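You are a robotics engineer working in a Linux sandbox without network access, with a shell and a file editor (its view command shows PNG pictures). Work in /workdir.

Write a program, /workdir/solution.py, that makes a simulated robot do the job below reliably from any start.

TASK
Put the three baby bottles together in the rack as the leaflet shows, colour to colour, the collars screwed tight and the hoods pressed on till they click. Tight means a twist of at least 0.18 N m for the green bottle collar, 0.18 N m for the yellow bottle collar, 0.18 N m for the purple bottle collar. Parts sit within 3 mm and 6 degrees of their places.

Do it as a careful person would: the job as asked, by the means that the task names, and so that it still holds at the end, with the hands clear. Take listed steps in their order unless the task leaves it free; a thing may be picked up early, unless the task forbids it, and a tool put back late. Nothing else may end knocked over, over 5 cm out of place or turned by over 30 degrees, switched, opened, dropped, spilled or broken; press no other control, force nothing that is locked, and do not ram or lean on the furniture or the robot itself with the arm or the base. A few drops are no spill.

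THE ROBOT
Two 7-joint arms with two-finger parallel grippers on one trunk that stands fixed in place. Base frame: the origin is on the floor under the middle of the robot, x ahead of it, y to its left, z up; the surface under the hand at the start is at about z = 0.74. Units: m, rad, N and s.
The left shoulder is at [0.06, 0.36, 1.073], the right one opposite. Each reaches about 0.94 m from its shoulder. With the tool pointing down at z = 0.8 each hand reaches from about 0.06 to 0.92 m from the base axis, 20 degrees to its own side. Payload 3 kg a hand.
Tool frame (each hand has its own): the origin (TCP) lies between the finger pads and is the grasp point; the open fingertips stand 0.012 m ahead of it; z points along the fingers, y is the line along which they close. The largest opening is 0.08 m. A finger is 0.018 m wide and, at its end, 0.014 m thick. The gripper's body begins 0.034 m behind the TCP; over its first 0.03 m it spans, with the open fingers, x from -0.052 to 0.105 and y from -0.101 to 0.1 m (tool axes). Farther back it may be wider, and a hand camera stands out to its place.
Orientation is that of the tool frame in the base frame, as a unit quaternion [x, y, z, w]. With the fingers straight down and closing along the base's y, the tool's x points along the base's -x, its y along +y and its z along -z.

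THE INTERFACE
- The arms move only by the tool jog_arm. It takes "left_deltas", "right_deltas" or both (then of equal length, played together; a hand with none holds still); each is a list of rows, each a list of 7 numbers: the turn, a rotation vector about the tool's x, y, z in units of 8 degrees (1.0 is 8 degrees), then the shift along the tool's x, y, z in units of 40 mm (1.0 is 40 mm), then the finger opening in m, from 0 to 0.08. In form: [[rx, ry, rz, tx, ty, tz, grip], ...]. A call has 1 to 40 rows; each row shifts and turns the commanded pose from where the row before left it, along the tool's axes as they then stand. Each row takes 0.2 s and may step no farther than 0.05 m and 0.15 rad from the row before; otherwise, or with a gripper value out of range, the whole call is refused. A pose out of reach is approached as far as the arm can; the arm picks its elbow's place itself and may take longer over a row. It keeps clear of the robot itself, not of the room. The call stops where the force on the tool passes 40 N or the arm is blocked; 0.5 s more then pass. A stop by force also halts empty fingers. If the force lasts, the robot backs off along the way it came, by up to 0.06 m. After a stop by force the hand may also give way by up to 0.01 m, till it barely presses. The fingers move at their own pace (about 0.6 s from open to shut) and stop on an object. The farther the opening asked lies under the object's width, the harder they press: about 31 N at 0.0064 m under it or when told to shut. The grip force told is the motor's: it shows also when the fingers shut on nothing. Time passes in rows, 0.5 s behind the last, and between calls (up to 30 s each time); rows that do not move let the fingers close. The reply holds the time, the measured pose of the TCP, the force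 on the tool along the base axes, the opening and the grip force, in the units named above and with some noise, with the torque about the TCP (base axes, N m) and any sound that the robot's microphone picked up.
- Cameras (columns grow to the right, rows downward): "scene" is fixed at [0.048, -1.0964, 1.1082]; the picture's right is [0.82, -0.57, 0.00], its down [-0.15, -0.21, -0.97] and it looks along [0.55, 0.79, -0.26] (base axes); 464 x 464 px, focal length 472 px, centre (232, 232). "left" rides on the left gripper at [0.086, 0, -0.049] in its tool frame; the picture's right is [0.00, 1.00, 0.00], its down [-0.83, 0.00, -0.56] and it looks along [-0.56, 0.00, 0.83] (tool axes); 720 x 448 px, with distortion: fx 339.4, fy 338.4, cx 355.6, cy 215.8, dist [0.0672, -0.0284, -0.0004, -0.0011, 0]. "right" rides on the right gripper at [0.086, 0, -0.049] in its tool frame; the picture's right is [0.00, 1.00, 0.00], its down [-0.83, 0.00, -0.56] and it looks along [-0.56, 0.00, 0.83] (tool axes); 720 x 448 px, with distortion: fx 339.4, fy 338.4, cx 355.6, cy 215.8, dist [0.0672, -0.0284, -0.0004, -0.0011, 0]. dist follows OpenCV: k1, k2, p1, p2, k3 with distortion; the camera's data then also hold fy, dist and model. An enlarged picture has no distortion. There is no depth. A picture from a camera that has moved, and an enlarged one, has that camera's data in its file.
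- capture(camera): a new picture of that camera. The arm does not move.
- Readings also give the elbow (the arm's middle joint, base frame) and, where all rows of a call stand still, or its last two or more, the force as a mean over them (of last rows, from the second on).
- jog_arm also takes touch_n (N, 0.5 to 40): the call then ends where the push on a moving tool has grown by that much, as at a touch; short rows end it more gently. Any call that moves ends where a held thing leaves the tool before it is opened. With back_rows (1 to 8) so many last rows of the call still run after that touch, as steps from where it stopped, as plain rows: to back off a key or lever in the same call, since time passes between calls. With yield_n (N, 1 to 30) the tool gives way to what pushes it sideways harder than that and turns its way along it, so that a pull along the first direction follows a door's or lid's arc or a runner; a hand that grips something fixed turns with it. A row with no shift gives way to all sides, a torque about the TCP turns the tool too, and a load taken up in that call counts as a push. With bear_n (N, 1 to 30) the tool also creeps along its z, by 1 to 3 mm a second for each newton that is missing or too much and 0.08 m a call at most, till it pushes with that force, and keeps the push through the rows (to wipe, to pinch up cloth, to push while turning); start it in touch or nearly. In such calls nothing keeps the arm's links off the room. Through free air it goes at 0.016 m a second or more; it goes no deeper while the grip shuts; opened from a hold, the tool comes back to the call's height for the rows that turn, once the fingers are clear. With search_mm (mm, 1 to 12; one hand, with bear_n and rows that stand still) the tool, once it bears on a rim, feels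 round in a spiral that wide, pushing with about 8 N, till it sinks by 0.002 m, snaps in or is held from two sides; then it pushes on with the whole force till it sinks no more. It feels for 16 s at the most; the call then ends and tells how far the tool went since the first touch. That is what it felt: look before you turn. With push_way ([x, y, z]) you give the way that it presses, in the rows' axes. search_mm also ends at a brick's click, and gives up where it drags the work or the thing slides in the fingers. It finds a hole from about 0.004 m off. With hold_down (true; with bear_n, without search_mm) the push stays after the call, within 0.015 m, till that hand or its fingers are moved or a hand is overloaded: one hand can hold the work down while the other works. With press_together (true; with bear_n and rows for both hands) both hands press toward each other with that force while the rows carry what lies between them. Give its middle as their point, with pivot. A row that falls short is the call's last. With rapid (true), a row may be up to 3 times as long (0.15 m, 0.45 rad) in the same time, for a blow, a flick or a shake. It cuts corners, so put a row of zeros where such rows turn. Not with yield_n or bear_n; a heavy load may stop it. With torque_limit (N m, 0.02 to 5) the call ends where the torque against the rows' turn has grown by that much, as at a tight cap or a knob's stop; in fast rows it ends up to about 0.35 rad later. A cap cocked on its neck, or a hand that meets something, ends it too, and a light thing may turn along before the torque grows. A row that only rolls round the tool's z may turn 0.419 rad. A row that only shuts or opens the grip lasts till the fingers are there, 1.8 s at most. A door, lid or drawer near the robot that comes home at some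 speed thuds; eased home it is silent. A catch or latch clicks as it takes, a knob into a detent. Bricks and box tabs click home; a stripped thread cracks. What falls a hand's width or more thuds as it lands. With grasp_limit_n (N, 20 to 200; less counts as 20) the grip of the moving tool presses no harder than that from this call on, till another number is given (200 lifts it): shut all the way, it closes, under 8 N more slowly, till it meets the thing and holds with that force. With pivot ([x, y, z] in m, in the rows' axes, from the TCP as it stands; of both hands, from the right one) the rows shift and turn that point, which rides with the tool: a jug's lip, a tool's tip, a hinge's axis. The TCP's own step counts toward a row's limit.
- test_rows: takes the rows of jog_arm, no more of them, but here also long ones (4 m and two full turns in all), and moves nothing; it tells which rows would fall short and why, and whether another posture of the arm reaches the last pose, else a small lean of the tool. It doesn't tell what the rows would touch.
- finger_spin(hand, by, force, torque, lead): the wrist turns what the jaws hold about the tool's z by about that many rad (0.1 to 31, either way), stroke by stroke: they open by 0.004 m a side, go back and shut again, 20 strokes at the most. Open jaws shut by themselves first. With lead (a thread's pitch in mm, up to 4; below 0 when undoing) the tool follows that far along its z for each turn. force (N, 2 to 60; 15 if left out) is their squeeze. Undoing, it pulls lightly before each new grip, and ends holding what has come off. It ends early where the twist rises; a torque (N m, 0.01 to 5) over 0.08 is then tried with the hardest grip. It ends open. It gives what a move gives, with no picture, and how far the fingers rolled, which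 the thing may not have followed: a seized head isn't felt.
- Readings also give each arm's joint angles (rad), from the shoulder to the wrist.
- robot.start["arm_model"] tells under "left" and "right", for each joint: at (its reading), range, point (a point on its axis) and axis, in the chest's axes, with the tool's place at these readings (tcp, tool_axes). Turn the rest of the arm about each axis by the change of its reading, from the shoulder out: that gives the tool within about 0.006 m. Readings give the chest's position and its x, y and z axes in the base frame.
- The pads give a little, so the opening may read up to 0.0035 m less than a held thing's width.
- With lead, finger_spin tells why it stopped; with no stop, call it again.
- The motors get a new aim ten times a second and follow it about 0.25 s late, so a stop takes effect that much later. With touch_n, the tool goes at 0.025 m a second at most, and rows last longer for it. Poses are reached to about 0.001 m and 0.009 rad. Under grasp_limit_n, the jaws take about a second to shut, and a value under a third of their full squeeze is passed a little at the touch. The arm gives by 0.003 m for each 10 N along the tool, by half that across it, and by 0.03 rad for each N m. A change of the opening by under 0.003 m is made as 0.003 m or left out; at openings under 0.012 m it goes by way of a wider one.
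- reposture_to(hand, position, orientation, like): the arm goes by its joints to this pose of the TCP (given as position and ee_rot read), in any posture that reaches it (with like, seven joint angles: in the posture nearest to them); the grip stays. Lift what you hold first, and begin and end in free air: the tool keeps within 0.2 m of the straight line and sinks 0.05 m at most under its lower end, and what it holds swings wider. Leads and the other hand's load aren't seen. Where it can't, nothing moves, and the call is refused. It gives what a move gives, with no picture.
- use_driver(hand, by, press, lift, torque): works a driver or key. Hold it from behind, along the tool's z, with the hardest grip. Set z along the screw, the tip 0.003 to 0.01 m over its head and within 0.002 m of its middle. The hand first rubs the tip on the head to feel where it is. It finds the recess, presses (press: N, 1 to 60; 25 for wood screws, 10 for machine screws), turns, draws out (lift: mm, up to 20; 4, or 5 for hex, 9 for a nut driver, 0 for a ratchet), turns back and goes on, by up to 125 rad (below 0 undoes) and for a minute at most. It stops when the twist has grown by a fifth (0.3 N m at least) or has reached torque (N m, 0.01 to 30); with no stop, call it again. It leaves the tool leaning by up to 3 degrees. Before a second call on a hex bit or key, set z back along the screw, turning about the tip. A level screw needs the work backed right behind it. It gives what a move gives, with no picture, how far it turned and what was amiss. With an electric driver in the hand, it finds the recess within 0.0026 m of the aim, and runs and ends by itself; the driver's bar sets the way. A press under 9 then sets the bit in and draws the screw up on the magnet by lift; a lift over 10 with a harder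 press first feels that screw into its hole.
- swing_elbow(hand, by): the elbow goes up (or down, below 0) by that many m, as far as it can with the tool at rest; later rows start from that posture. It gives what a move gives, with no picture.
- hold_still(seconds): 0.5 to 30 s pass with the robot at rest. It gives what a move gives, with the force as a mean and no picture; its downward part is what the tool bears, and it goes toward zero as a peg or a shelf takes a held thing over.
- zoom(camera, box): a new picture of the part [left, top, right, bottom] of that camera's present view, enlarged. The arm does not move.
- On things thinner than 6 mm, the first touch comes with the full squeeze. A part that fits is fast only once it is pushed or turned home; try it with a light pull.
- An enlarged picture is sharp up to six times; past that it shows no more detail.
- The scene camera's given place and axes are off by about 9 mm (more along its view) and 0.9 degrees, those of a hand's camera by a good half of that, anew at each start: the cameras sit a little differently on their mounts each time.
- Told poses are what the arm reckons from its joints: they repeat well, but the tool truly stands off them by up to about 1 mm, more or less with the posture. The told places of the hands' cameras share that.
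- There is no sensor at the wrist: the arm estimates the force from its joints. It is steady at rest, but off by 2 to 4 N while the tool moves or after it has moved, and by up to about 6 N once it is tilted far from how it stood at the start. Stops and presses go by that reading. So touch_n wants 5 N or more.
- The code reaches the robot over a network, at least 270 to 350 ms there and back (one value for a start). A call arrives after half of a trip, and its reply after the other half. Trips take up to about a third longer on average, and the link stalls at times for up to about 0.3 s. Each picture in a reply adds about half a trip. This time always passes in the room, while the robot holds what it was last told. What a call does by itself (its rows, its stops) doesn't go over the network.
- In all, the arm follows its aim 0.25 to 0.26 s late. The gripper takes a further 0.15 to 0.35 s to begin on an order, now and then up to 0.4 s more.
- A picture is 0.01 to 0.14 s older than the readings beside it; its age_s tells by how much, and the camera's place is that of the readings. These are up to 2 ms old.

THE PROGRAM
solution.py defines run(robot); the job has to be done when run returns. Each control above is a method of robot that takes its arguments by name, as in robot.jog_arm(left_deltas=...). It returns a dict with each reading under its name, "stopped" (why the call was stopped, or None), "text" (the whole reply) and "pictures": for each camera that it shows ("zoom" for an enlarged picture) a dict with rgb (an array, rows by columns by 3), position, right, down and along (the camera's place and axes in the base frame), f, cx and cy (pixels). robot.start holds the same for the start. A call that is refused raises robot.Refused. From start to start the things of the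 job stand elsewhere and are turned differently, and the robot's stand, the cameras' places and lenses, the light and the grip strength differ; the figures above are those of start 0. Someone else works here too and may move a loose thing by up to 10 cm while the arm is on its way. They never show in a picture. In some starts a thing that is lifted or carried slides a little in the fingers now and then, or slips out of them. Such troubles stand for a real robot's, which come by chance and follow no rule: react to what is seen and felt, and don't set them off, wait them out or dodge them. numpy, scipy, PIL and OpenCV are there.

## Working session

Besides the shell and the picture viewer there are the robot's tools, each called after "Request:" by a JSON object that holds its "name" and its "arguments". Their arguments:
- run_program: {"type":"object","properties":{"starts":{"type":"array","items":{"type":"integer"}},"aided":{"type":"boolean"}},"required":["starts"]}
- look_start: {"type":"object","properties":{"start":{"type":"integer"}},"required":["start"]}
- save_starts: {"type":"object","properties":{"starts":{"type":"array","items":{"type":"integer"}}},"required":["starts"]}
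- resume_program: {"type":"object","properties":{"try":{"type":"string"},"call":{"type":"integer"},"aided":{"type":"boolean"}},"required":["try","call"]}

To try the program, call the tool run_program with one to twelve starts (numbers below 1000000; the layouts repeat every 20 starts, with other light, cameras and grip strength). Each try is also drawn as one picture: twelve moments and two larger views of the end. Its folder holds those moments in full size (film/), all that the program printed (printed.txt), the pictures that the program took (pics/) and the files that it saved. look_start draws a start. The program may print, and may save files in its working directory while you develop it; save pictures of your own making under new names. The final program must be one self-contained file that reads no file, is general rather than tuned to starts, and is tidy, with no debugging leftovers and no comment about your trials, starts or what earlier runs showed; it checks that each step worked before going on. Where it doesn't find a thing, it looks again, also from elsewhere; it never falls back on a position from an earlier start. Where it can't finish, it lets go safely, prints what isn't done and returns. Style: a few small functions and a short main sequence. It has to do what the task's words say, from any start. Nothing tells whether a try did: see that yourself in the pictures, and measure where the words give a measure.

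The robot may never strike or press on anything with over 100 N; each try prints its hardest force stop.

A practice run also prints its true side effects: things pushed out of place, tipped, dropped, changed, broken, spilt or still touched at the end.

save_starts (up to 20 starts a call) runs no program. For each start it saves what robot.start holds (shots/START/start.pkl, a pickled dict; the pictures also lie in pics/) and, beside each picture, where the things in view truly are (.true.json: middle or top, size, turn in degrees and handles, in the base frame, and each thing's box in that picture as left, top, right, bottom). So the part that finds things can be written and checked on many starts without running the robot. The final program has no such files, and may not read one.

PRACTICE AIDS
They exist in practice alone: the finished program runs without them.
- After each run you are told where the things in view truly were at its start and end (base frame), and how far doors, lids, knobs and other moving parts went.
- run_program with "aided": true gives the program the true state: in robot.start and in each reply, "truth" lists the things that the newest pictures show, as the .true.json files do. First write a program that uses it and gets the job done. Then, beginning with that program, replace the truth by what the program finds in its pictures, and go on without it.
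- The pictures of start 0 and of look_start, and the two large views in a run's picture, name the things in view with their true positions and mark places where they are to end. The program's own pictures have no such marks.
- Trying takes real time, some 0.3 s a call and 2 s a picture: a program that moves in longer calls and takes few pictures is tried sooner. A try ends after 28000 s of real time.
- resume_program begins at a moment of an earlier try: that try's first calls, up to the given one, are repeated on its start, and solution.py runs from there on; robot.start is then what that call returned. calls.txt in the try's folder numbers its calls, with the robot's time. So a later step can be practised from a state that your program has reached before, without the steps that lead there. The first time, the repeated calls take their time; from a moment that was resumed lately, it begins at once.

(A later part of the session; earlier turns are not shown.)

```bash
cd /workdir; cat src/70_job.py src/90_main.py
```

```text
# ---------------------------------------------------------------- the table and what is on it

class Bench:
    """What is known about the table, and the moves that depend on it."""

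    def __init__(self, robot):
        self.arms = [Arm(robot, name) for name in ("left", "right")]
        self.fitter = self.rack = self.safe_area = self.last_seen = None
        self.fixtures, self.loose, self.seats = [], [], {}
        self.stacks = {colour: [] for colour in COLOURS}

    def parts(self):
        return self.loose + [part for stack in self.stacks.values() for part in stack]

    def things(self):
        return self.fixtures + self.parts()

    def missing(self):
        wanted = list(PARTS)
        for part in self.parts():
            wanted.remove((part.kind, part.colour))
        return wanted

    def lose(self, thing):
        self.loose.remove(thing)
        self.last_seen = thing.middle()[:2]
        for arm in self.arms:
            arm.load = None

    def relief(self, without):
        """The relief without one thing, and without the bottle that it is over."""
        under = [part for colour, seat in self.seats.items() for part in self.stacks[colour]
                 if np.linalg.norm((without.middle() - seat[:3, 3])[:2]) < 0.015]
        return Relief([thing for thing in self.things() if thing not in under + [without]])

    def finished_bottles(self):
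        """The room that the bottles will take up in the rack."""
        return [Thing(kind, colour, seat @ shift(z=HANDLING[kind].seat * MM) @ turn(z=np.pi / 2))
                for colour, seat in self.seats.items() for kind in ("bottle", "ring", "hood")]

    def park(self, but=None):
        for arm in self.arms:
            if arm is not but and np.linalg.norm(arm.stance() - arm.home) > 0.05:
                self.travel(arm, arm.home)

    def travel(self, arm, goal):
        """Go to a stance over the top of everything on the way, with the other arm out of the way."""
        if goal is not arm.home:
            self.park(but=arm)
        start, points = arm.stance(), hand_points(WIDE_OPEN)
        if arm.load:
            points = np.vstack([points, Thing(arm.load.kind, None, arm.grip).corners()])
        relief = Relief([thing for thing in self.things() if thing is not arm.load])
        floor = max([TABLE] + [part.top() for part in self.loose if not arm.load])
        height = max(start[2], goal[2])
        for stance in np.linspace(start, goal, int(np.linalg.norm((goal - start) * [1, 1, 0, 0.1, 0.1]) / 0.015) + 2):
            hand = moved(tool_pose(stance), points)
            height = max(height, stance[2] + max(relief.depth(hand), floor - hand[:, 2].min()) + 0.012)
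        arm.move(start + UP * (height - start[2]), goal + UP * (height - goal[2]), goal)

    def look_from_above(self, arm, place, yaw):
        stance = np.array([place[0] - 0.1 * np.cos(yaw), place[1] - 0.1 * np.sin(yaw), HIGH, yaw, -15 * DEG])
        for _ in range(12):
            stance[3] = np.clip(stance[3], *arm.yaw_range(stance) + [0.3, -0.3])
            if arm.slack(stance) < 0.03:
                stance[:2] += 0.15 * (arm.shoulder[:2] + [0.45, 0] - stance[:2])
        self.travel(arm, stance)
        if arm.opening < WIDE_OPEN:
            arm.open(WIDE_OPEN)
        return arm.look()

    def fit_all(self, views, reaches, doubt=0.01):
        """Find how the cameras sit on their mounts, along with the places of all that they show."""
        unknowns = {thing: on_table(thing, doubt) for thing in self.things() if thing.kind != "leaflet"}
        fit(views, {**unknowns, **{view.eye: (None, MOUNT_SPREAD) for view in views}}, reaches)

    def find_rack(self, views):
        for spread in (0, 0.3, 0.55):
            for arm in self.arms:
                views.append(self.look_from_above(arm, (0.6, arm.side * (0.08 + spread)), 0))
            rack, score = find_fixture("rack", views, [])
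            if score > 0.4:
                return rack
        raise Trouble("the rack is nowhere to be seen")

    def survey(self):
        """Find the rack, the other fixtures and the parts."""
        for arm in self.arms:
            arm.move(arm.stance() + UP * max(0, HIGH - arm.stance()[2]))
        views = []
        centre = self.find_rack(views).middle()
        self.fitter = min(self.arms, key=lambda arm: np.linalg.norm(arm.shoulder - centre))
        for arm in sorted(self.arms, key=lambda arm: arm is self.fitter):
            for ahead, aside, yaw in ((-0.03, 0.36, 0), (0.1, 0.36, -80), (0.05, 0.33, 70)):
                views.append(self.look_from_above(arm, centre[:2] + [ahead, arm.side * aside], arm.side * yaw * DEG))
        for kind in FIXTURES:
            fixture, score = find_fixture(kind, views, self.fixtures)
            if score > 0.3 or kind == "rack":
                self.fixtures.append(fixture)
        self.rack = self.fixtures[0]
        for sure, any_rest in ((0.75, False), (0.7, False), (0.6, True)):
            self.fit_all(views, (8, 5, 3))
            for arm in self.arms:
                arm.eye.blur = 17
            self.loose += find_parts(self.missing(), views, self.things(), sure, any_rest)
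        self.fit_all(views, (3, 2))
        if self.missing():
            self.search(lambda: not self.missing())
        self.safe_area = cv2.convexHull(np.float32([thing.middle()[:2] for thing in self.things()]))

    def study_rack(self):
        """From close above the rack, refine the fitter's camera and tell each hole's colour by its tag."""
        arm, views, centre = self.fitter, [], self.rack.middle()
        low, high = arm.yaw_range(centre)
        for yaw in np.linspace(low + 0.15, high - 0.15, 4):
            self.travel(arm, np.array([*centre[:2], TABLE + 0.2, yaw, 0]))
            views.append(arm.look())

        def tag_score(choice):
            tags = moved(choice[0], box((-43,), HOLES, (30,)))
            return sum(view.sample(view.paint[colour] * view.open, view.project(tag[None, None])[0]).item()
                       for view in views for tag, colour in zip(tags, choice[1]))

        either_way = self.rack.pose, self.rack.pose @ shift(-11 * MM) @ turn(z=np.pi)
        self.rack.pose, colours = max(product(either_way, permutations(COLOURS)), key=tag_score)
        if tag_score((self.rack.pose, colours)) < 4:
            raise Trouble("the rack's tags can't be read")
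        self.fit_all(views, (8, 4, 2), doubt=2 * MM)
        arm.eye.blur = 9
        self.seats = {colour: self.rack.pose @ shift(0, y * MM, 8 * MM) for colour, y in zip(colours, HOLES)}

    def review(self, views, sure=0.8, any_rest=False):
        """Follow up parts that are missing or have been moved."""
        gone = [thing for thing in self.loose if absent(thing, views)]
        wanted = self.missing() + [(thing.kind, thing.colour) for thing in self.loose]
        for new in find_parts(wanted, views, [thing for thing in self.things() if thing not in gone], sure, any_rest):
            twins = [thing for thing in self.loose if (thing.kind, thing.colour) == (new.kind, new.colour)
                     and np.linalg.norm(thing.middle() - new.middle()) < 0.14]
            if (new.kind, new.colour) in self.missing():
                self.loose.append(new)
            elif twins:
                min(twins, key=lambda thing: (thing not in gone, np.linalg.norm(thing.middle() - new.middle()))).pose = new.pose

    def search(self, found):
        """Look for missing parts from above until found(): where one was last seen, then all over the table."""
        centre = self.rack.middle()[:2]
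        places = [] if self.last_seen is None else [self.last_seen]
        places += [centre + offset for offset in ((-0.15, 0), (-0.1, -0.45), (0.15, -0.4), (0.15, 0.4), (-0.1, 0.4))]
        for place in places:
            arm = min(self.arms, key=lambda arm: np.linalg.norm(arm.shoulder[:2] - place) - 0.15 * (arm is self.fitter))
            ahead = heading(place - arm.shoulder[:2])
            views = [self.look_from_above(arm, place, ahead + angle * DEG) for angle in (45, -45)]
            for sure in (0.8, 0.6):
                self.review(views, sure, any_rest=True)
                if found():
                    return

# ---------------------------------------------------------------- the job

def free_hands(bench):
    """Put down whatever is still held, and lift the open hands."""
    for arm in bench.arms:
        if arm.load and not arm.holds():
            bench.lose(arm.load)
        elif arm.load:
            arm.nudge([0, 0, 0.02])
            for rest in RESTS[arm.load.kind]:
                plan = arm.load and plan_put_down(bench, arm, arm.load, arm.grip, rest)
                if plan:
                    put_down(bench, arm, rest, *plan)
        arm.ease_off()
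        if arm.opening < 0.04:
            arm.open(0.06)
        if arm.stance()[2] < HIGH - 0.15:
            arm.nudge([0, 0, 0.05])


def persist(bench, step, *arguments):
    """Repeat a step until it tells that it is done, setting things right after any trouble."""
    troubles, amiss = 0, False
    for _ in range(20):
        try:
            if amiss:
                free_hands(bench)
            amiss = False
            if step(bench, *arguments):
                return True
        except Trouble as trouble:
            print(f"Trouble: {trouble}")
            troubles, amiss = troubles + 1, True
            if troubles > 5:
                break
    free_hands(bench)
    return False


def make_room(bench):
    """Move a part away that the hand couldn't get at once the rack is full; tells whether none is left."""
    for thing in bench.loose:
        later = [part for part in bench.loose if part is not thing and ORDER.index(part.kind) >= ORDER.index(thing.kind)]
        relief = Relief(bench.fixtures + bench.finished_bottles() + later)
        margins = [relief.clearance(stance, HANDLING[thing.kind].opening * MM)
                   for arm in bench.arms for _, stance in grasp_options(arm, thing, relief, False)]
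        if thing.kind != "bottle" and max(margins, default=0) < 5 * MM:
            return pass_over(bench, [thing])
    return True


def bring(bench, kind, colour):
    """Fit a part to a bottle, or else bring it to where the fitter can take it."""
    def candidates():
        return [part for part in bench.loose if part.kind == kind and part.colour in (colour, "blue", "beige")]

    if not candidates():
        bench.search(lambda: candidates())
    if not candidates():
        raise Trouble(f"no {kind} for the {colour} bottle is to be seen")
    bench.park(but=bench.fitter)
    options = sorted(((cost, thing, stance) for thing in candidates()
                      for cost, stance in grasp_options(bench.fitter, thing, bench.relief(without=thing), True)[:6]),
                     key=lambda option: option[0])
    for _, thing, stance in options:
        if can_reach(bench.fitter, stance):
            pick(bench, bench.fitter, thing, stance)
            return put_on(bench, colour)
    pass_over(bench, candidates())


def add_part(bench, kind, colour):
    """Get on with one step of the leaflet for one bottle; tells whether it is done."""
    stack = bench.stacks[colour]
    if stack == [] or stack[-1].kind != kind:
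        bring(bench, kind, colour)
    if stack == [] or stack[-1].kind != kind:
        return False
    if kind == "collar":
        screw_tight(bench, colour)
        align_handles(bench, colour)
    return True


def run(robot):
    bench, failed = Bench(robot), {}
    LOG("start", bench)
    try:
        bench.survey()
        bench.study_rack()
        LOG("survey", bench)
        persist(bench, make_room)
        for kind, colour in product(ORDER, COLOURS):
            if colour not in failed and not persist(bench, add_part, kind, colour):
                failed[colour] = kind
        bench.park()
    except (Trouble, robot.Refused) as trouble:
        print(f"Not done: {trouble}")
    for colour, kind in failed.items():
        print(f"Not done: the {colour} bottle, from its {kind} on")
```

```bash
cd /workdir; cat src/80_steps.py
```

```text
# ---------------------------------------------------------------- taking parts and putting them down

def can_reach(arm, stance):
    return arm.reaches(stance + UP * 2 * HOVER, stance)


def first_in_reach(arm, options):
    return next((stance for _, stance in options[:8] if can_reach(arm, stance)), None)


def grasp_options(arm, thing, relief, to_fit):
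    options = [(stance, cost) for stance, cost, ready in grasps(thing) if ready or not to_fit]
    return ranked(arm, options, relief, HANDLING[thing.kind].opening * MM)


def follow(thing, view):
    """Refine the place of a resting part; tells whether it is still about there."""
    seen = Thing(thing.kind, thing.colour, thing.pose)
    fit([view], {seen: on_table(seen)}, (14, 8, 4, 2))
    LOG("follow", seen, view)
    if agreement(seen, [view]) < 0.45 or np.linalg.norm(seen.middle() - thing.middle()) > 0.012:
        return False
    thing.pose = seen.pose
    return True


def sight_load(arm, grip):
    """The held part's pose in the tool frame as the camera makes it look, and how well the picture bears it out."""
    view, tool, soft = arm.look(), arm.tool(), HANDLING[arm.load.kind].soft * MM
    squash = np.diag([1, min(1, arm.read("gripper_width") / soft) if soft else 1, 1, 1])
    spread = np.array([2 * MM, 0.5 * MM, 3 * MM, 0.5 * DEG, 3 * DEG, (arm.load.kind == "ring") * DEG])
    seen = Thing(arm.load.kind, arm.load.colour, tool @ squash @ grip)
    fit([view], {seen: (tool, spread)}, (20, 12, 6, 3, 2))
    LOG("sight", seen, view, arm, tool @ squash @ grip)
    return np.linalg.inv(tool) @ seen.pose, view.support(seen)[0]


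def check_grip(arm):
    """Follow any slide of the held part in the fingers since they shut."""
    grip, before, sharpness = arm.first_sight
    now, support = sight_load(arm, grip)
    slide = now @ np.linalg.inv(before)
    slide[:3, :3] = Rotation.from_matrix(slide[:3, :3]).as_matrix()
    lead = moved(grip, [0, 0, HANDLING[arm.load.kind].lead * MM])
    if support > 0.5 * sharpness and np.linalg.norm(moved(slide, lead) - lead) > 1.2 * MM:
        arm.grip = slide @ grip
    LOG("grip", arm, slide @ grip, grip, support, sharpness)
    arm.load.pose = arm.tool() @ arm.grip


def pick(bench, arm, thing, stance):
    """Look at a part from just above its grasp, take it and lift it."""
    handling, grip = HANDLING[thing.kind], np.linalg.inv(tool_pose(stance)) @ thing.pose
    arm.opening = handling.opening * MM
    bench.travel(arm, stance + UP * HOVER)
    view = arm.look()
    if not follow(thing, view):
        bench.lose(thing)
        bench.review([view])
        raise Trouble(f"the {thing} isn't where it was")
    bench.review([view])
    stance = stance_of(thing.pose @ np.linalg.inv(grip), stance[3])
    if not bench.relief(without=thing).clearance(stance, arm.opening):
        raise Trouble(f"something is in the way of the {thing}")
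    arm.move(stance + UP * (HOVER - 0.015))
    for above in (8 * MM, 0):
        if not arm.nudge(stance[:3] + [0, 0, above] - arm.read("position"), step=5 * MM, touch_n=9):
            raise Trouble(f"the hand met something over the {thing}")
    width = arm.shut(handling.closing * MM, handling.squeeze)
    if not (arm.holds() and handling.widths[0] < width < handling.widths[1]):
        raise Trouble(f"the jaws stopped at {width:.0f} mm on the {thing}")
    grip = np.linalg.inv(arm.tool()) @ thing.pose
    arm.load, arm.grip = thing, shift(y=-moved(grip, [0, 0, handling.pads * MM])[1]) @ grip
    arm.first_sight = arm.grip, *sight_load(arm, arm.grip)
    arm.nudge([0, 0, 0.025], step=0.01)
    LOG("picked", thing, arm)


def put_down_stance(kind, grip, rest, spot, yaw):
    """The stance in which a held part rests on the table at a spot."""
    tilt = min((wrapped(lean(grip) + sign * rest[1] * DEG) for sign in (-1, 1)), key=abs)
    held = Thing(kind, None, tool_pose([0, 0, 0, yaw, tilt]) @ grip)
    return np.array([*(spot - held.middle()[:2]), TABLE - held.corners()[:, 2].min(), yaw, tilt])


def free_spots(bench, relief, arm):
    """Places on the table with room around them that this arm and the fitter reach, the best first."""
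    room = cv2.distanceTransform((relief.top == 0).astype(np.uint8), cv2.DIST_L2, 5) * relief.CELL
    spots = np.array([spot for spot in product(np.arange(0.3, 0.9, 0.02), np.arange(-0.8, 0.8, 0.02))
                      if cv2.pointPolygonTest(bench.safe_area, spot, True) > -0.005])
    spans = np.array([np.linalg.norm(spots - a.shoulder[:2], axis=1) for a in (arm, bench.fitter)])
    cost = -np.minimum(room[relief.cells(spots)], 0.1) + np.sum(ramp(abs(spans - 0.52), 0.13, 0.43), axis=0) * 0.15
    cost += 0.02 * np.linalg.norm(spots - bench.rack.middle()[:2], axis=1)
    for _ in range(12):
        best = spots[cost.argmin()]
        cost[np.linalg.norm(spots - best, axis=1) < 0.05] = np.inf
        yield best


def plan_put_down(bench, arm, thing, grip, rest):
    """The spot and yaw at which to leave a part for the fitter to take it as it needs; or None."""
    if abs(put_down_stance(thing.kind, grip, rest, np.zeros(2), 0)[4]) > 58 * DEG:
        return None
    relief, plans = Relief([other for other in bench.things() if other is not thing] + bench.finished_bottles()), []
    for count, spot in enumerate(free_spots(bench, relief, arm)):
        drops = [(put_down_stance(thing.kind, grip, rest, spot, yaw), 0) for yaw in np.arange(0, 360, 30) * DEG]
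        for cost, drop in ranked(arm, drops, relief, HANDLING[thing.kind].opening * MM):
            placed = Thing(thing.kind, thing.colour, tool_pose(drop) @ grip)
            if relief.widened[3][relief.cells(placed.corners())].max() < TABLE + 5 * MM:
                plans += [(cost + then + 0.1 * count, spot, drop)
                          for then, _ in grasp_options(bench.fitter, placed, relief, True)[:1]]
                if placed.upright() and thing.kind != "ring":
                    break
        if plans and count >= 4:
            break
    plans.sort(key=lambda plan: plan[0])
    return next(((spot, drop[3]) for _, spot, drop in plans[:5] if can_reach(arm, drop)), None)


def put_down(bench, arm, rest, spot, yaw):
    thing = arm.load
    bench.travel(arm, put_down_stance(thing.kind, arm.grip, rest, spot, yaw) + UP * 0.03)
    check_grip(arm)
    drop = put_down_stance(thing.kind, arm.grip, rest, spot, yaw)
    arm.move(drop + UP * 0.012)
    arm.nudge(drop[:3] - [0, 0, 2.5 * MM] - arm.read("position"), step=2.5 * MM, touch_n=6)
    arm.ease_off()
    thing.pose = tool_pose(drop) @ arm.grip
    arm.open(HANDLING[thing.kind].opening * MM)
    arm.nudge([0, 0, HOVER])
    LOG("passed", thing, arm)


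def pass_over(bench, things):
    """Put one of some parts where the fitter can take it as it needs."""
    bench.park()
    options = sorted(((cost, arm, thing, stance) for thing in things for arm in bench.arms
                      for cost, stance in grasp_options(arm, thing, bench.relief(without=thing), False)[:8]),
                     key=lambda option: option[0])
    for rest, (_, arm, thing, stance) in product(RESTS[things[0].kind], options):
        plan = plan_put_down(bench, arm, thing, np.linalg.inv(tool_pose(stance)) @ thing.pose, rest)
        if plan and can_reach(arm, stance):
            pick(bench, arm, thing, stance)
            return put_down(bench, arm, rest, *plan)
    raise Trouble(f"there is no way to take the {things[0]}")


# ---------------------------------------------------------------- fitting parts

def fitting_stance(arm, seat, foot, yaw):
    """The stance with the held part upright over a seat, its foot so many mm above the bottle's."""
    lead = HANDLING[arm.load.kind].lead
    return stance_with(moved(arm.grip, [0, 0, lead * MM]), moved(seat, [0, 0, (foot + lead) * MM]), yaw, lean(arm.grip))


def fitting_yaws(bench, arm):
    if arm.load.kind != "ring":
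        return np.arange(0, 360, 15) * DEG
    handles = heading((tool_pose([0, 0, 0, 0, lean(arm.grip)]) @ arm.grip)[:3, 0])
    return heading(bench.rack.pose[:3, 1]) - handles + np.array([0, np.pi])


def way_to(arm, seat, foot):
    """The shift that brings the held part over a seat, its foot so many mm above the bottle's."""
    lead = HANDLING[arm.load.kind].lead
    return moved(seat, [0, 0, (foot + lead) * MM]) - moved(arm.load.pose, [0, 0, lead * MM])


def line_up(arm, seat):
    """Come down to just above where the held part meets the bottle."""
    entry = HANDLING[arm.load.kind].entry
    if arm.nudge(way_to(arm, seat, entry + 9), step=5 * MM, touch_n=9):
        for above in (6, 4):
            if np.linalg.norm(way_to(arm, seat, 0)[:2]) > 0.3 * MM:
                arm.nudge(way_to(arm, seat, entry + above), step=2 * MM)
    LOG("entry", arm.load, arm, way_to(arm, seat, entry))


def insert(arm, seat):
    """Lower the held part into its place, feeling for the way where it catches."""
    handling = HANDLING[arm.load.kind]
    for attempt in range(4):
        if attempt > 1:
            arm.wait(2, bear_n=8, search_mm=3, push_way=[float(-c) for c in arm.tool()[2, :3]])
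            arm.ease_off()
        way = way_to(arm, seat, handling.seat - 1)
        arm.nudge(way * [attempt == 0, attempt == 0, way[2] < 0], step=2.5 * MM, touch_n=8 + 2 * (attempt > 0))
        LOG("depth", arm.load, arm, way_to(arm, seat, handling.seat))
        if way_to(arm, seat, handling.seat)[2] > -(2.5 if attempt == 0 else 5) * MM:
            return
        if attempt == 2:
            arm.nudge(way_to(arm, seat, handling.entry + 4))
    arm.nudge(way_to(arm, seat, handling.entry + 15) * [0, 0, 1])
    raise Trouble(f"the {arm.load} doesn't go into its place")


def press_on(arm):
    """Press the held hood down, harder and harder, until it clicks."""
    arm.clicked = False
    arm.nudge([0, 0, -0.018], step=2 * MM, touch_n=6)
    for push in (22, 26, 30):
        if not arm.clicked:
            arm.wait(8, bear_n=push, grasp_limit_n=push)
    for _ in range(3):
        if not arm.clicked:
            arm.nudge([0, 0, -1.2 * MM])
    if not arm.clicked:
        raise Trouble(f"the {arm.load} didn't click")


def inspect(bench, thing, colour, view):
    """Measure a part just fitted, and by it the bottle's axis; tells whether the part sits in its place."""
    seat = bench.seats[colour]
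    expected = seat @ shift(z=HANDLING[thing.kind].seat * MM) @ turn(z=heading(thing.pose[:3, 0]) - heading(seat[:3, 0]))
    thing.pose = expected
    fit([view], {thing: (expected, np.array([MM, MM, 0, 0, 0, (thing.kind == "ring") * 5 * DEG]))}, (8, 4, 2))
    off, support = (thing.pose - expected)[:3, 3], view.support(thing)[0]
    LOG("inspect", thing, view, off)
    if support > 0.3 and np.linalg.norm(off) < 3 * MM:
        if thing.kind != "ring":
            bench.seats[colour] = shift(*off * 0.7) @ seat
        return True
    fit([view], {thing: (shift(*thing.middle()), np.array([4 * MM] * 3 + [6 * DEG] * 3))}, (20, 12, 6, 3))
    return False


def put_on(bench, colour):
    """Fit the part in the fitter's hand to the bottle of a colour."""
    arm, seat, stack = bench.fitter, bench.seats[colour], bench.stacks[colour]
    thing, handling = arm.load, HANDLING[arm.load.kind]
    relief = Relief([other for other in bench.things() if other not in stack + [thing]])
    options = [(fitting_stance(arm, seat, handling.seat, yaw), 0) for yaw in fitting_yaws(bench, arm)]
    stance = first_in_reach(arm, ranked(arm, options, relief, handling.opening * MM))
    if stance is None:
        raise Trouble(f"the {thing} can't be brought to the rack in this grip")
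    over = (max(part.top() for part in stack + [bench.rack]) - seat[2, 3]) / MM + 22
    over -= handling.lead if thing.kind == "ring" else 0
    bench.travel(arm, fitting_stance(arm, seat, over, stance[3]))
    check_grip(arm)
    arm.move(fitting_stance(arm, seat, over - 10, stance[3] + min(wrapped(fitting_yaws(bench, arm) - stance[3]), key=abs)))
    line_up(arm, seat)
    if thing.kind == "hood":
        press_on(arm)
    else:
        insert(arm, seat)
    arm.ease_off()
    arm.open(handling.opening * MM)
    arm.nudge([0, 0, 0.05])
    if not inspect(bench, thing, colour, arm.look()) and thing.kind != "hood":
        raise Trouble(f"the {thing} doesn't sit in its place")
    bench.loose.remove(thing)
    stack.append(thing)


# ---------------------------------------------------------------- screwing

TIGHT, TIGHT_FOOT, PITCH = 0.32, 104, 3


def grip_collar(bench, colour, turning):
    """Take the collar on a bottle by its upper step, with room in the wrist to turn it so far; tells the room."""
    arm, collar = bench.fitter, bench.stacks[colour][-1]
    place = np.array([*bench.seats[colour][:2, 3], collar.pose[2, 3] + 26.5 * MM])
    low, high = arm.yaw_range(place)
    stance = np.array([*place, min(high, max(arm.stance()[3], low + turning)), 0])
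    if np.linalg.norm(arm.stance()[:3] - place) > 0.015:
        arm.opening = 0.058
        bench.travel(arm, stance + UP * 0.045)
    else:
        arm.roll(arm.stance()[3] - stance[3])
    arm.move(stance + UP * 2 * MM)
    arm.nudge(place - arm.read("position"), step=2 * MM)
    width = arm.shut()
    if not 39 < width < 49:
        bench.loose.append(bench.stacks[colour].pop())
        raise Trouble(f"the jaws stopped at {width:.0f} mm on the {collar}")
    return arm.stance()[3] - low


def screw_tight(bench, colour):
    """Turn a collar on, pressing the bottle into the rack to hold it, until the twist is well over what is asked."""
    arm, collar = bench.fitter, bench.stacks[colour][-1]
    lowest = bench.seats[colour][2, 3] + TIGHT_FOOT * MM
    for stroke in range(8):
        push, twists = 18 if stroke < 2 else 26, []
        room = grip_collar(bench, colour, 2 * np.pi)
        arm.wait(5, bear_n=push)
        before = arm.stance()[3]
        if not arm.roll(room - 35 * DEG, bear_n=push, torque_limit=0.3) or stroke > 2:
            arm.wait(6, bear_n=26)
            for _ in range(8):
                arm.roll(5 * DEG, bear_n=26)
                twists.append(arm.read("moment")[2])
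        collar.pose[2, 3] = max(lowest, collar.pose[2, 3] - PITCH * MM * (before - arm.stance()[3]) / (2 * np.pi))
        LOG("stroke", colour, arm, before, twists, (collar.pose[2, 3] - lowest) / MM)
        arm.ease_off()
        arm.open(0.058)
        if twists and np.mean(twists[2:]) > TIGHT:
            return arm.nudge([0, 0, 0.05])
    raise Trouble(f"the {collar} doesn't get tight")


def handle_angle(bench, colour):
    """By how much the handles of a bottle are turned off the rack's length, anticlockwise."""
    arm, seat, ring = bench.fitter, bench.seats[colour], bench.stacks[colour][1]
    bench.travel(arm, np.array([*moved(seat, [0, 0, 0.2]), arm.stance()[3], 0]))
    view = arm.look()
    ring.pose = max((seat @ shift(z=HANDLING["ring"].seat * MM) @ turn(z=yaw) for yaw in np.arange(0, 180, 6) * DEG),
                    key=lambda pose: np.sum(view.edges(Thing("ring", colour, pose), 6)[3]))
    fit([view], {ring: (ring.pose, np.array([MM, MM, 0, 0, 0, 5 * DEG]))}, (8, 4, 2))
    LOG("handles", ring, view)
    return wrapped(heading(ring.pose[:3, 0]) - heading(bench.rack.pose[:3, 1]), np.pi)


def align_handles(bench, colour):
    """Turn the whole bottle by its collar, in the tightening sense, until the handles lie along the rack."""
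    arm = bench.fitter
    for _ in range(4):
        angle = handle_angle(bench, colour)
        if abs(angle) < 2.5 * DEG:
            return
        grip_collar(bench, colour, angle % np.pi)
        arm.roll(angle % np.pi - 0.5 * DEG, step=0.2)
        arm.open(0.058)
        arm.nudge([0, 0, 0.05])
    raise Trouble(f"the handles of the {colour} bottle don't lie along the rack")
```

```bash
cd /workdir; cat dev/hook.py; cat dev/vw.py; cat dev/dry.py
```

```text
# ======== practice only ========
import pickle, time, traceback
np.set_printoptions(precision=1, suppress=True, linewidth=200)
class Spy:
    def __init__(s, robot): s.r, s.start, s.n, s.clock, s.truth, s.Refused, s.t0 = robot, robot.start, 0, 0, [], robot.Refused, time.time()
    def __getattr__(s, name):
        def call(**k):
            r = getattr(s.r, name)(**k); s.n += 1; s.clock = r.get('clock', s.clock)
            if name == 'capture': s.truth = r.get('truth', [])
            extra = [l for l in r['text'].split('\n') if l.startswith(('heard', 'search')) or 'first touch' in l]
            if name == 'test_rows' and 'fall short' in r['text']: out('  test', r['text'][:170])
            if r['stopped'] or extra:
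                h = 'left' if 'left_deltas' in k else 'right'
                out('  STOP' if r['stopped'] else '  note', str(r['stopped']).replace('the force on the tool changed by as much as was asked', 'touch').split(';')[0][:120], [e[:200] for e in extra], {a: b for a, b in k.items() if 'deltas' not in a and a != 'push_way'}, r.get(h + '_position'), r.get(h + '_ft_force'), r.get(h + '_gripper_width'))
            return r
        return call
SPY = BENCH = None; NV = 0
LOGF = open('log.txt', 'w')
def out(*a): print(f'[{SPY.n} {SPY.clock:.0f}s]', *a, file=LOGF, flush=True)
_print = print
def print(*a, **k):
    if 'file' not in k and SPY: out('PRINT', *a)
    _print(*a, **k)
def terr(t):
    c = [x for x in SPY.truth if t.kind in x['name'] and (t.kind != 'bottle' or 'baby' in x['name']) and (t.colour in x['name'] or t.kind in ('teat', 'straw'))]
    if not c: return ''
    x = min(c, key=lambda x: np.linalg.norm(t.middle() - x['centre']))
    return f"err {(t.middle() - x['centre']) * 1000} tilt {np.degrees(np.arccos(min(1, t.pose[2, 2]))):.1f}/{x.get('tilt', 0)}" + (f" yaw {np.degrees(heading(t.pose[:3, 0])):.1f}/{x['yaw']}" if t.kind == 'ring' else '')
_look = Arm.look
def look(arm):
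    v = _look(arm); v.n = SPY.n; v.truth = SPY.truth
    v.meta = dict(hand=arm.name, tool=arm.tool(), width=float(arm.read('gripper_width')), eye=arm.eye.pose, blur=arm.eye.blur, truth=SPY.truth, things=[(t.kind, t.colour, t.pose.copy()) for t in BENCH.things()],
                  load=arm.load and (arm.load.kind, arm.load.colour, arm.load.pose), seats=dict(BENCH.seats), tags=[])
    VIEWS[v.n] = v.meta
    return v
VIEWS = {}
Arm.look = look
def LOG(tag, *a):
    global BENCH
    if tag == 'start': BENCH = a[0]; return
    for v in a:
        if isinstance(v, View): v.meta['tags'].append((tag, a[0].kind, a[0].colour, a[0].pose))
    sup = lambda: 'sup %.2f seen %.2f' % a[1].support(a[0]) + f' pic {a[1].n}'
    if tag == 'survey':
        out('survey', len(BENCH.loose), BENCH.missing(), [(f.kind, f.pose[:2, 3] * 1000) for f in BENCH.fixtures], [(m.eye.pose[:3, 3] * 1000, np.degrees(Rotation.from_matrix(m.eye.pose[:3, :3]).as_rotvec()) * 10) for m in BENCH.arms], 'real %.0f' % (time.time() - SPY.t0))
    elif tag in ('follow', 'axis', 'handles'): out(tag, a[0], a[0].middle() * 1000, sup(), terr(a[0]))
    elif tag in ('picked', 'passed'): out(tag, a[0], a[1].name, np.degrees(a[1].stance()[3:]), 'w %.1f' % (1000 * a[1].read('gripper_width')))
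    elif tag == 'sight': a[1].meta['nominal'] = a[3]
    elif tag == 'grip':
        m, g1, g0 = a[:3]; T = m.tool(); t = m.load; L = [0, 0, HANDLING[t.kind].lead * MM]; d = (moved(g1, L) - moved(g0, L)) * 1000
        out(tag + (' SLID' if np.linalg.norm(d) > 1.2 else ''), t, d, 'lean %.1f' % np.degrees(lean(g1) - lean(g0)), 'sup %.2f/%.2f' % a[3:5], f'pic {SPY.n}', terr(Thing(t.kind, t.colour, T @ g1)), '| before', terr(Thing(t.kind, t.colour, T @ g0)), np.degrees(m.stance()[3:]), 'w %.1f' % (1000 * m.read('gripper_width')))
    elif tag in ('entry', 'depth'): out(tag, a[2] * 1000, 'F', a[1].read('ft_force'))
    elif tag == 'inspect': out(tag, a[0], 'off', a[2] * 1000, sup(), terr(a[0]))
    elif tag == 'stroke': out(tag, a[0], 'turned %.0f' % np.degrees(a[2] - a[1].stance()[3]), np.round(np.array(a[3]) * 100), 'left %.1f' % a[4], a[1].read('position') * 1000, a[1].read('ft_force'), 'w %.1f' % (1000 * a[1].read('gripper_width')))
    else: out(tag, *a)
_run = run
def run(robot):
    global SPY
    SPY = Spy(robot)
    try: _run(SPY)
    except Exception: out(traceback.format_exc()); raise
    finally:
        out('end real %.0f cpu %.0f' % (time.time() - SPY.t0, time.process_time())); pickle.dump(VIEWS, open('views.pkl', 'wb'))
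import sys,time,pickle;sys.path[:0]=['/workdir/dev']
exec(open('/workdir/dev/per.py').read())
def LOG(*a): pass
exec(''.join(open(f).read() for f in sorted(glob.glob('/workdir/src/[5-9]*.py'))))
_M={}
def metas(run):
    if run not in _M: _M[run]=pickle.load(open(f'/workdir/runs/{run}/views.pkl','rb'))
    return _M[run]
def getview(run,n,eye=None):
    M=metas(run);m=M[n];fs=pics('/workdir/runs/'+run);ns=sorted(M)
    f=fs[len(fs)-len(ns)+ns.index(n)]
    p=pic(f);v=View(p,eye or Eye(m['eye'],m['blur']),m['tool'],m['width']);v.pic=p;v.meta=m;v.file=f;v.tool=m['tool'];v.n=n;v.run=run
    return v
def true_of(v,t):
    c=[x for x in v.meta['truth'] if t.kind in x['name'] and (t.kind!='bottle' or 'baby' in x['name']) and (t.colour in x['name'] or t.kind in('teat','straw'))]
    return min(c,key=lambda x:np.linalg.norm(t.middle()-x['centre'])) if c else None
def tagged(v): return [Thing(k,c,p) for _,k,c,p in v.meta['tags']]
def allthings(v): return [Thing(*t) for t in v.meta['things']]
def crop(v,things,s=3,pad=30,**k):
    im=draw(v,things,s,**k);q=np.vstack([v.project(t.corners())[0] for t in things]);a=np.maximum(q.min(0)-pad,0);b=np.minimum(q.max(0)+pad,v.shape[::-1])
    a,b=(a*s).astype(int),(b*s).astype(int);return im[a[1]:b[1],a[0]:b[0]]
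def sheet(ims,cols,cw,ch,out='/tmp/v.png',labels=None):
    rows=(len(ims)+cols-1)//cols;M=np.zeros((rows*ch,cols*cw,3),np.uint8)
    for k,i in enumerate(ims):
        if not i.size: continue
        s=min(cw/i.shape[1],ch/i.shape[0]);i=cv2.resize(i,None,fx=s,fy=s,interpolation=cv2.INTER_AREA)[:ch,:cw].copy()
        if labels: cv2.putText(i,str(labels[k]),(3,14),0,.5,(0,255,255),1)
        r,c=divmod(k,cols);M[r*ch:r*ch+i.shape[0],c*cw:c*cw+i.shape[1]]=i
    cv2.imwrite(out,M)
if sys.argv[0].endswith("vw.py"):
    run=sys.argv[1];full='-f' in sys.argv;ns=[int(a) for a in sys.argv[2:] if a[0]!='-'];ims=[]
    for n in ns:
        v=getview(run,n);T=tagged(v)
        ims.append(draw(v,(allthings(v) if '-a' in sys.argv else T),2) if full or not T else crop(v,T))
    if full: sheet(ims,1 if len(ns)==1 else 2,*((1440,896) if len(ns)==1 else (720,448)),labels=ns)
    else: sheet(ims,min(3,len(ns)),480,480,labels=ns)
class Fake:
    def __init__(s,start): s.start=pickle.load(open(f'/workdir/shots/{start%20}/start.pkl','rb'))
    def test_rows(s,**k): return {'text':''}
def getbench(run,n=None):
    M=metas(run);m=M[n or max(M)];b=Bench(Fake(int(run.split('start')[1].split('_')[0])))
    T=[Thing(*t) for t in m['things']];b.fixtures=[t for t in T if t.kind not in MIDDLE];b.rack=b.fixtures[0];b.seats=m['seats']
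    for t in T:
        if t.kind in MIDDLE: next((b.stacks[c] for c,s in b.seats.items() if np.linalg.norm((t.middle()-s[:3,3])[:2])<.01),b.loose).append(t)
    b.fitter=b.arms[1];b.safe_area=cv2.convexHull(np.float32([t.middle()[:2] for t in b.things()]))
    return b
def plan_map(b,marks=(),out='/tmp/v.png'):
    r=Relief(b.things());im=cv2.applyColorMap((np.clip((r.top-TABLE)/.13,0,1)*215+40*(r.top>0)).astype('u1'),cv2.COLORMAP_JET);im[r.top==0]=0
    for m in marks: cv2.circle(im,tuple(int(c[0]) for c in r.cells(np.array([m])))[::-1],3,(255,255,255),1)
    cv2.imwrite(out,cv2.resize(im[80:460,120:760][::-1,::-1],None,fx=2,fy=2,interpolation=cv2.INTER_NEAREST))
exec(open('/workdir/dev/vw.py').read())
def pick(bench,arm,thing,stance):
    arm.load,arm.grip=thing,np.linalg.inv(tool_pose(stance))@thing.pose;STEPS.append(f"{arm.name[0]}:{thing.kind}{np.degrees(stance[3:]).round().astype(int).tolist()}c{bench.relief(without=thing).clearance(stance,HANDLING[thing.kind].opening*MM)*1000:.0f}")
def put_down(bench,arm,rest,spot,yaw):
    t=arm.load;t.pose=tool_pose(put_down_stance(t.kind,arm.grip,rest,spot,yaw))@arm.grip;arm.load=None;STEPS[-1]+=f"->{spot.round(2).tolist()}"
def put_on(bench,colour):
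    arm=bench.fitter;t=arm.load;seat=bench.seats[colour];h=HANDLING[t.kind]
    relief=Relief([o for o in bench.things() if o not in bench.stacks[colour]+[t]])
    o=ranked(arm,[(fitting_stance(arm,seat,h.seat,y),0) for y in fitting_yaws(bench,arm)],relief,h.opening*MM)
    if not o: raise Trouble('no fit '+str(t))
    if '->' not in STEPS[-1] and t.kind!='straw' and int(STEPS[-1].split('c')[-1])>6 and relief.clearance(o[0][1],h.opening*MM)>.006: STEPS.pop()
    else: STEPS[-1]+=f"=>{np.degrees(o[0][1][3:]).round().astype(int).tolist()}c{relief.clearance(o[0][1],h.opening*MM)*1000:.0f}"
    t.pose=tool_pose(o[0][1])@arm.grip;arm.load=None;bench.loose.remove(t);bench.stacks[colour].append(t)
screw_tight=align_handles=lambda *a:None
free_hands=lambda b:None
Bench.park=lambda *a,**k:None
def dry(b):
    global STEPS;STEPS=[];t0=time.time();persist(b,make_room);STEPS.append('|')
    for kind,colour in product(ORDER,COLOURS):
        if not persist(b,add_part,kind,colour): STEPS.append(f'FAIL {kind} {colour}');break
    print(' '.join(STEPS),'%.0fs'%(time.time()-t0))
def first_bench(run):
    M=metas(run);return getbench(run,min(n for n in M if M[n]['seats']))
if sys.argv[0].endswith('dry.py'):
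    for run in sys.argv[1:]: print(run,end=' ');dry(first_bench(run))
```

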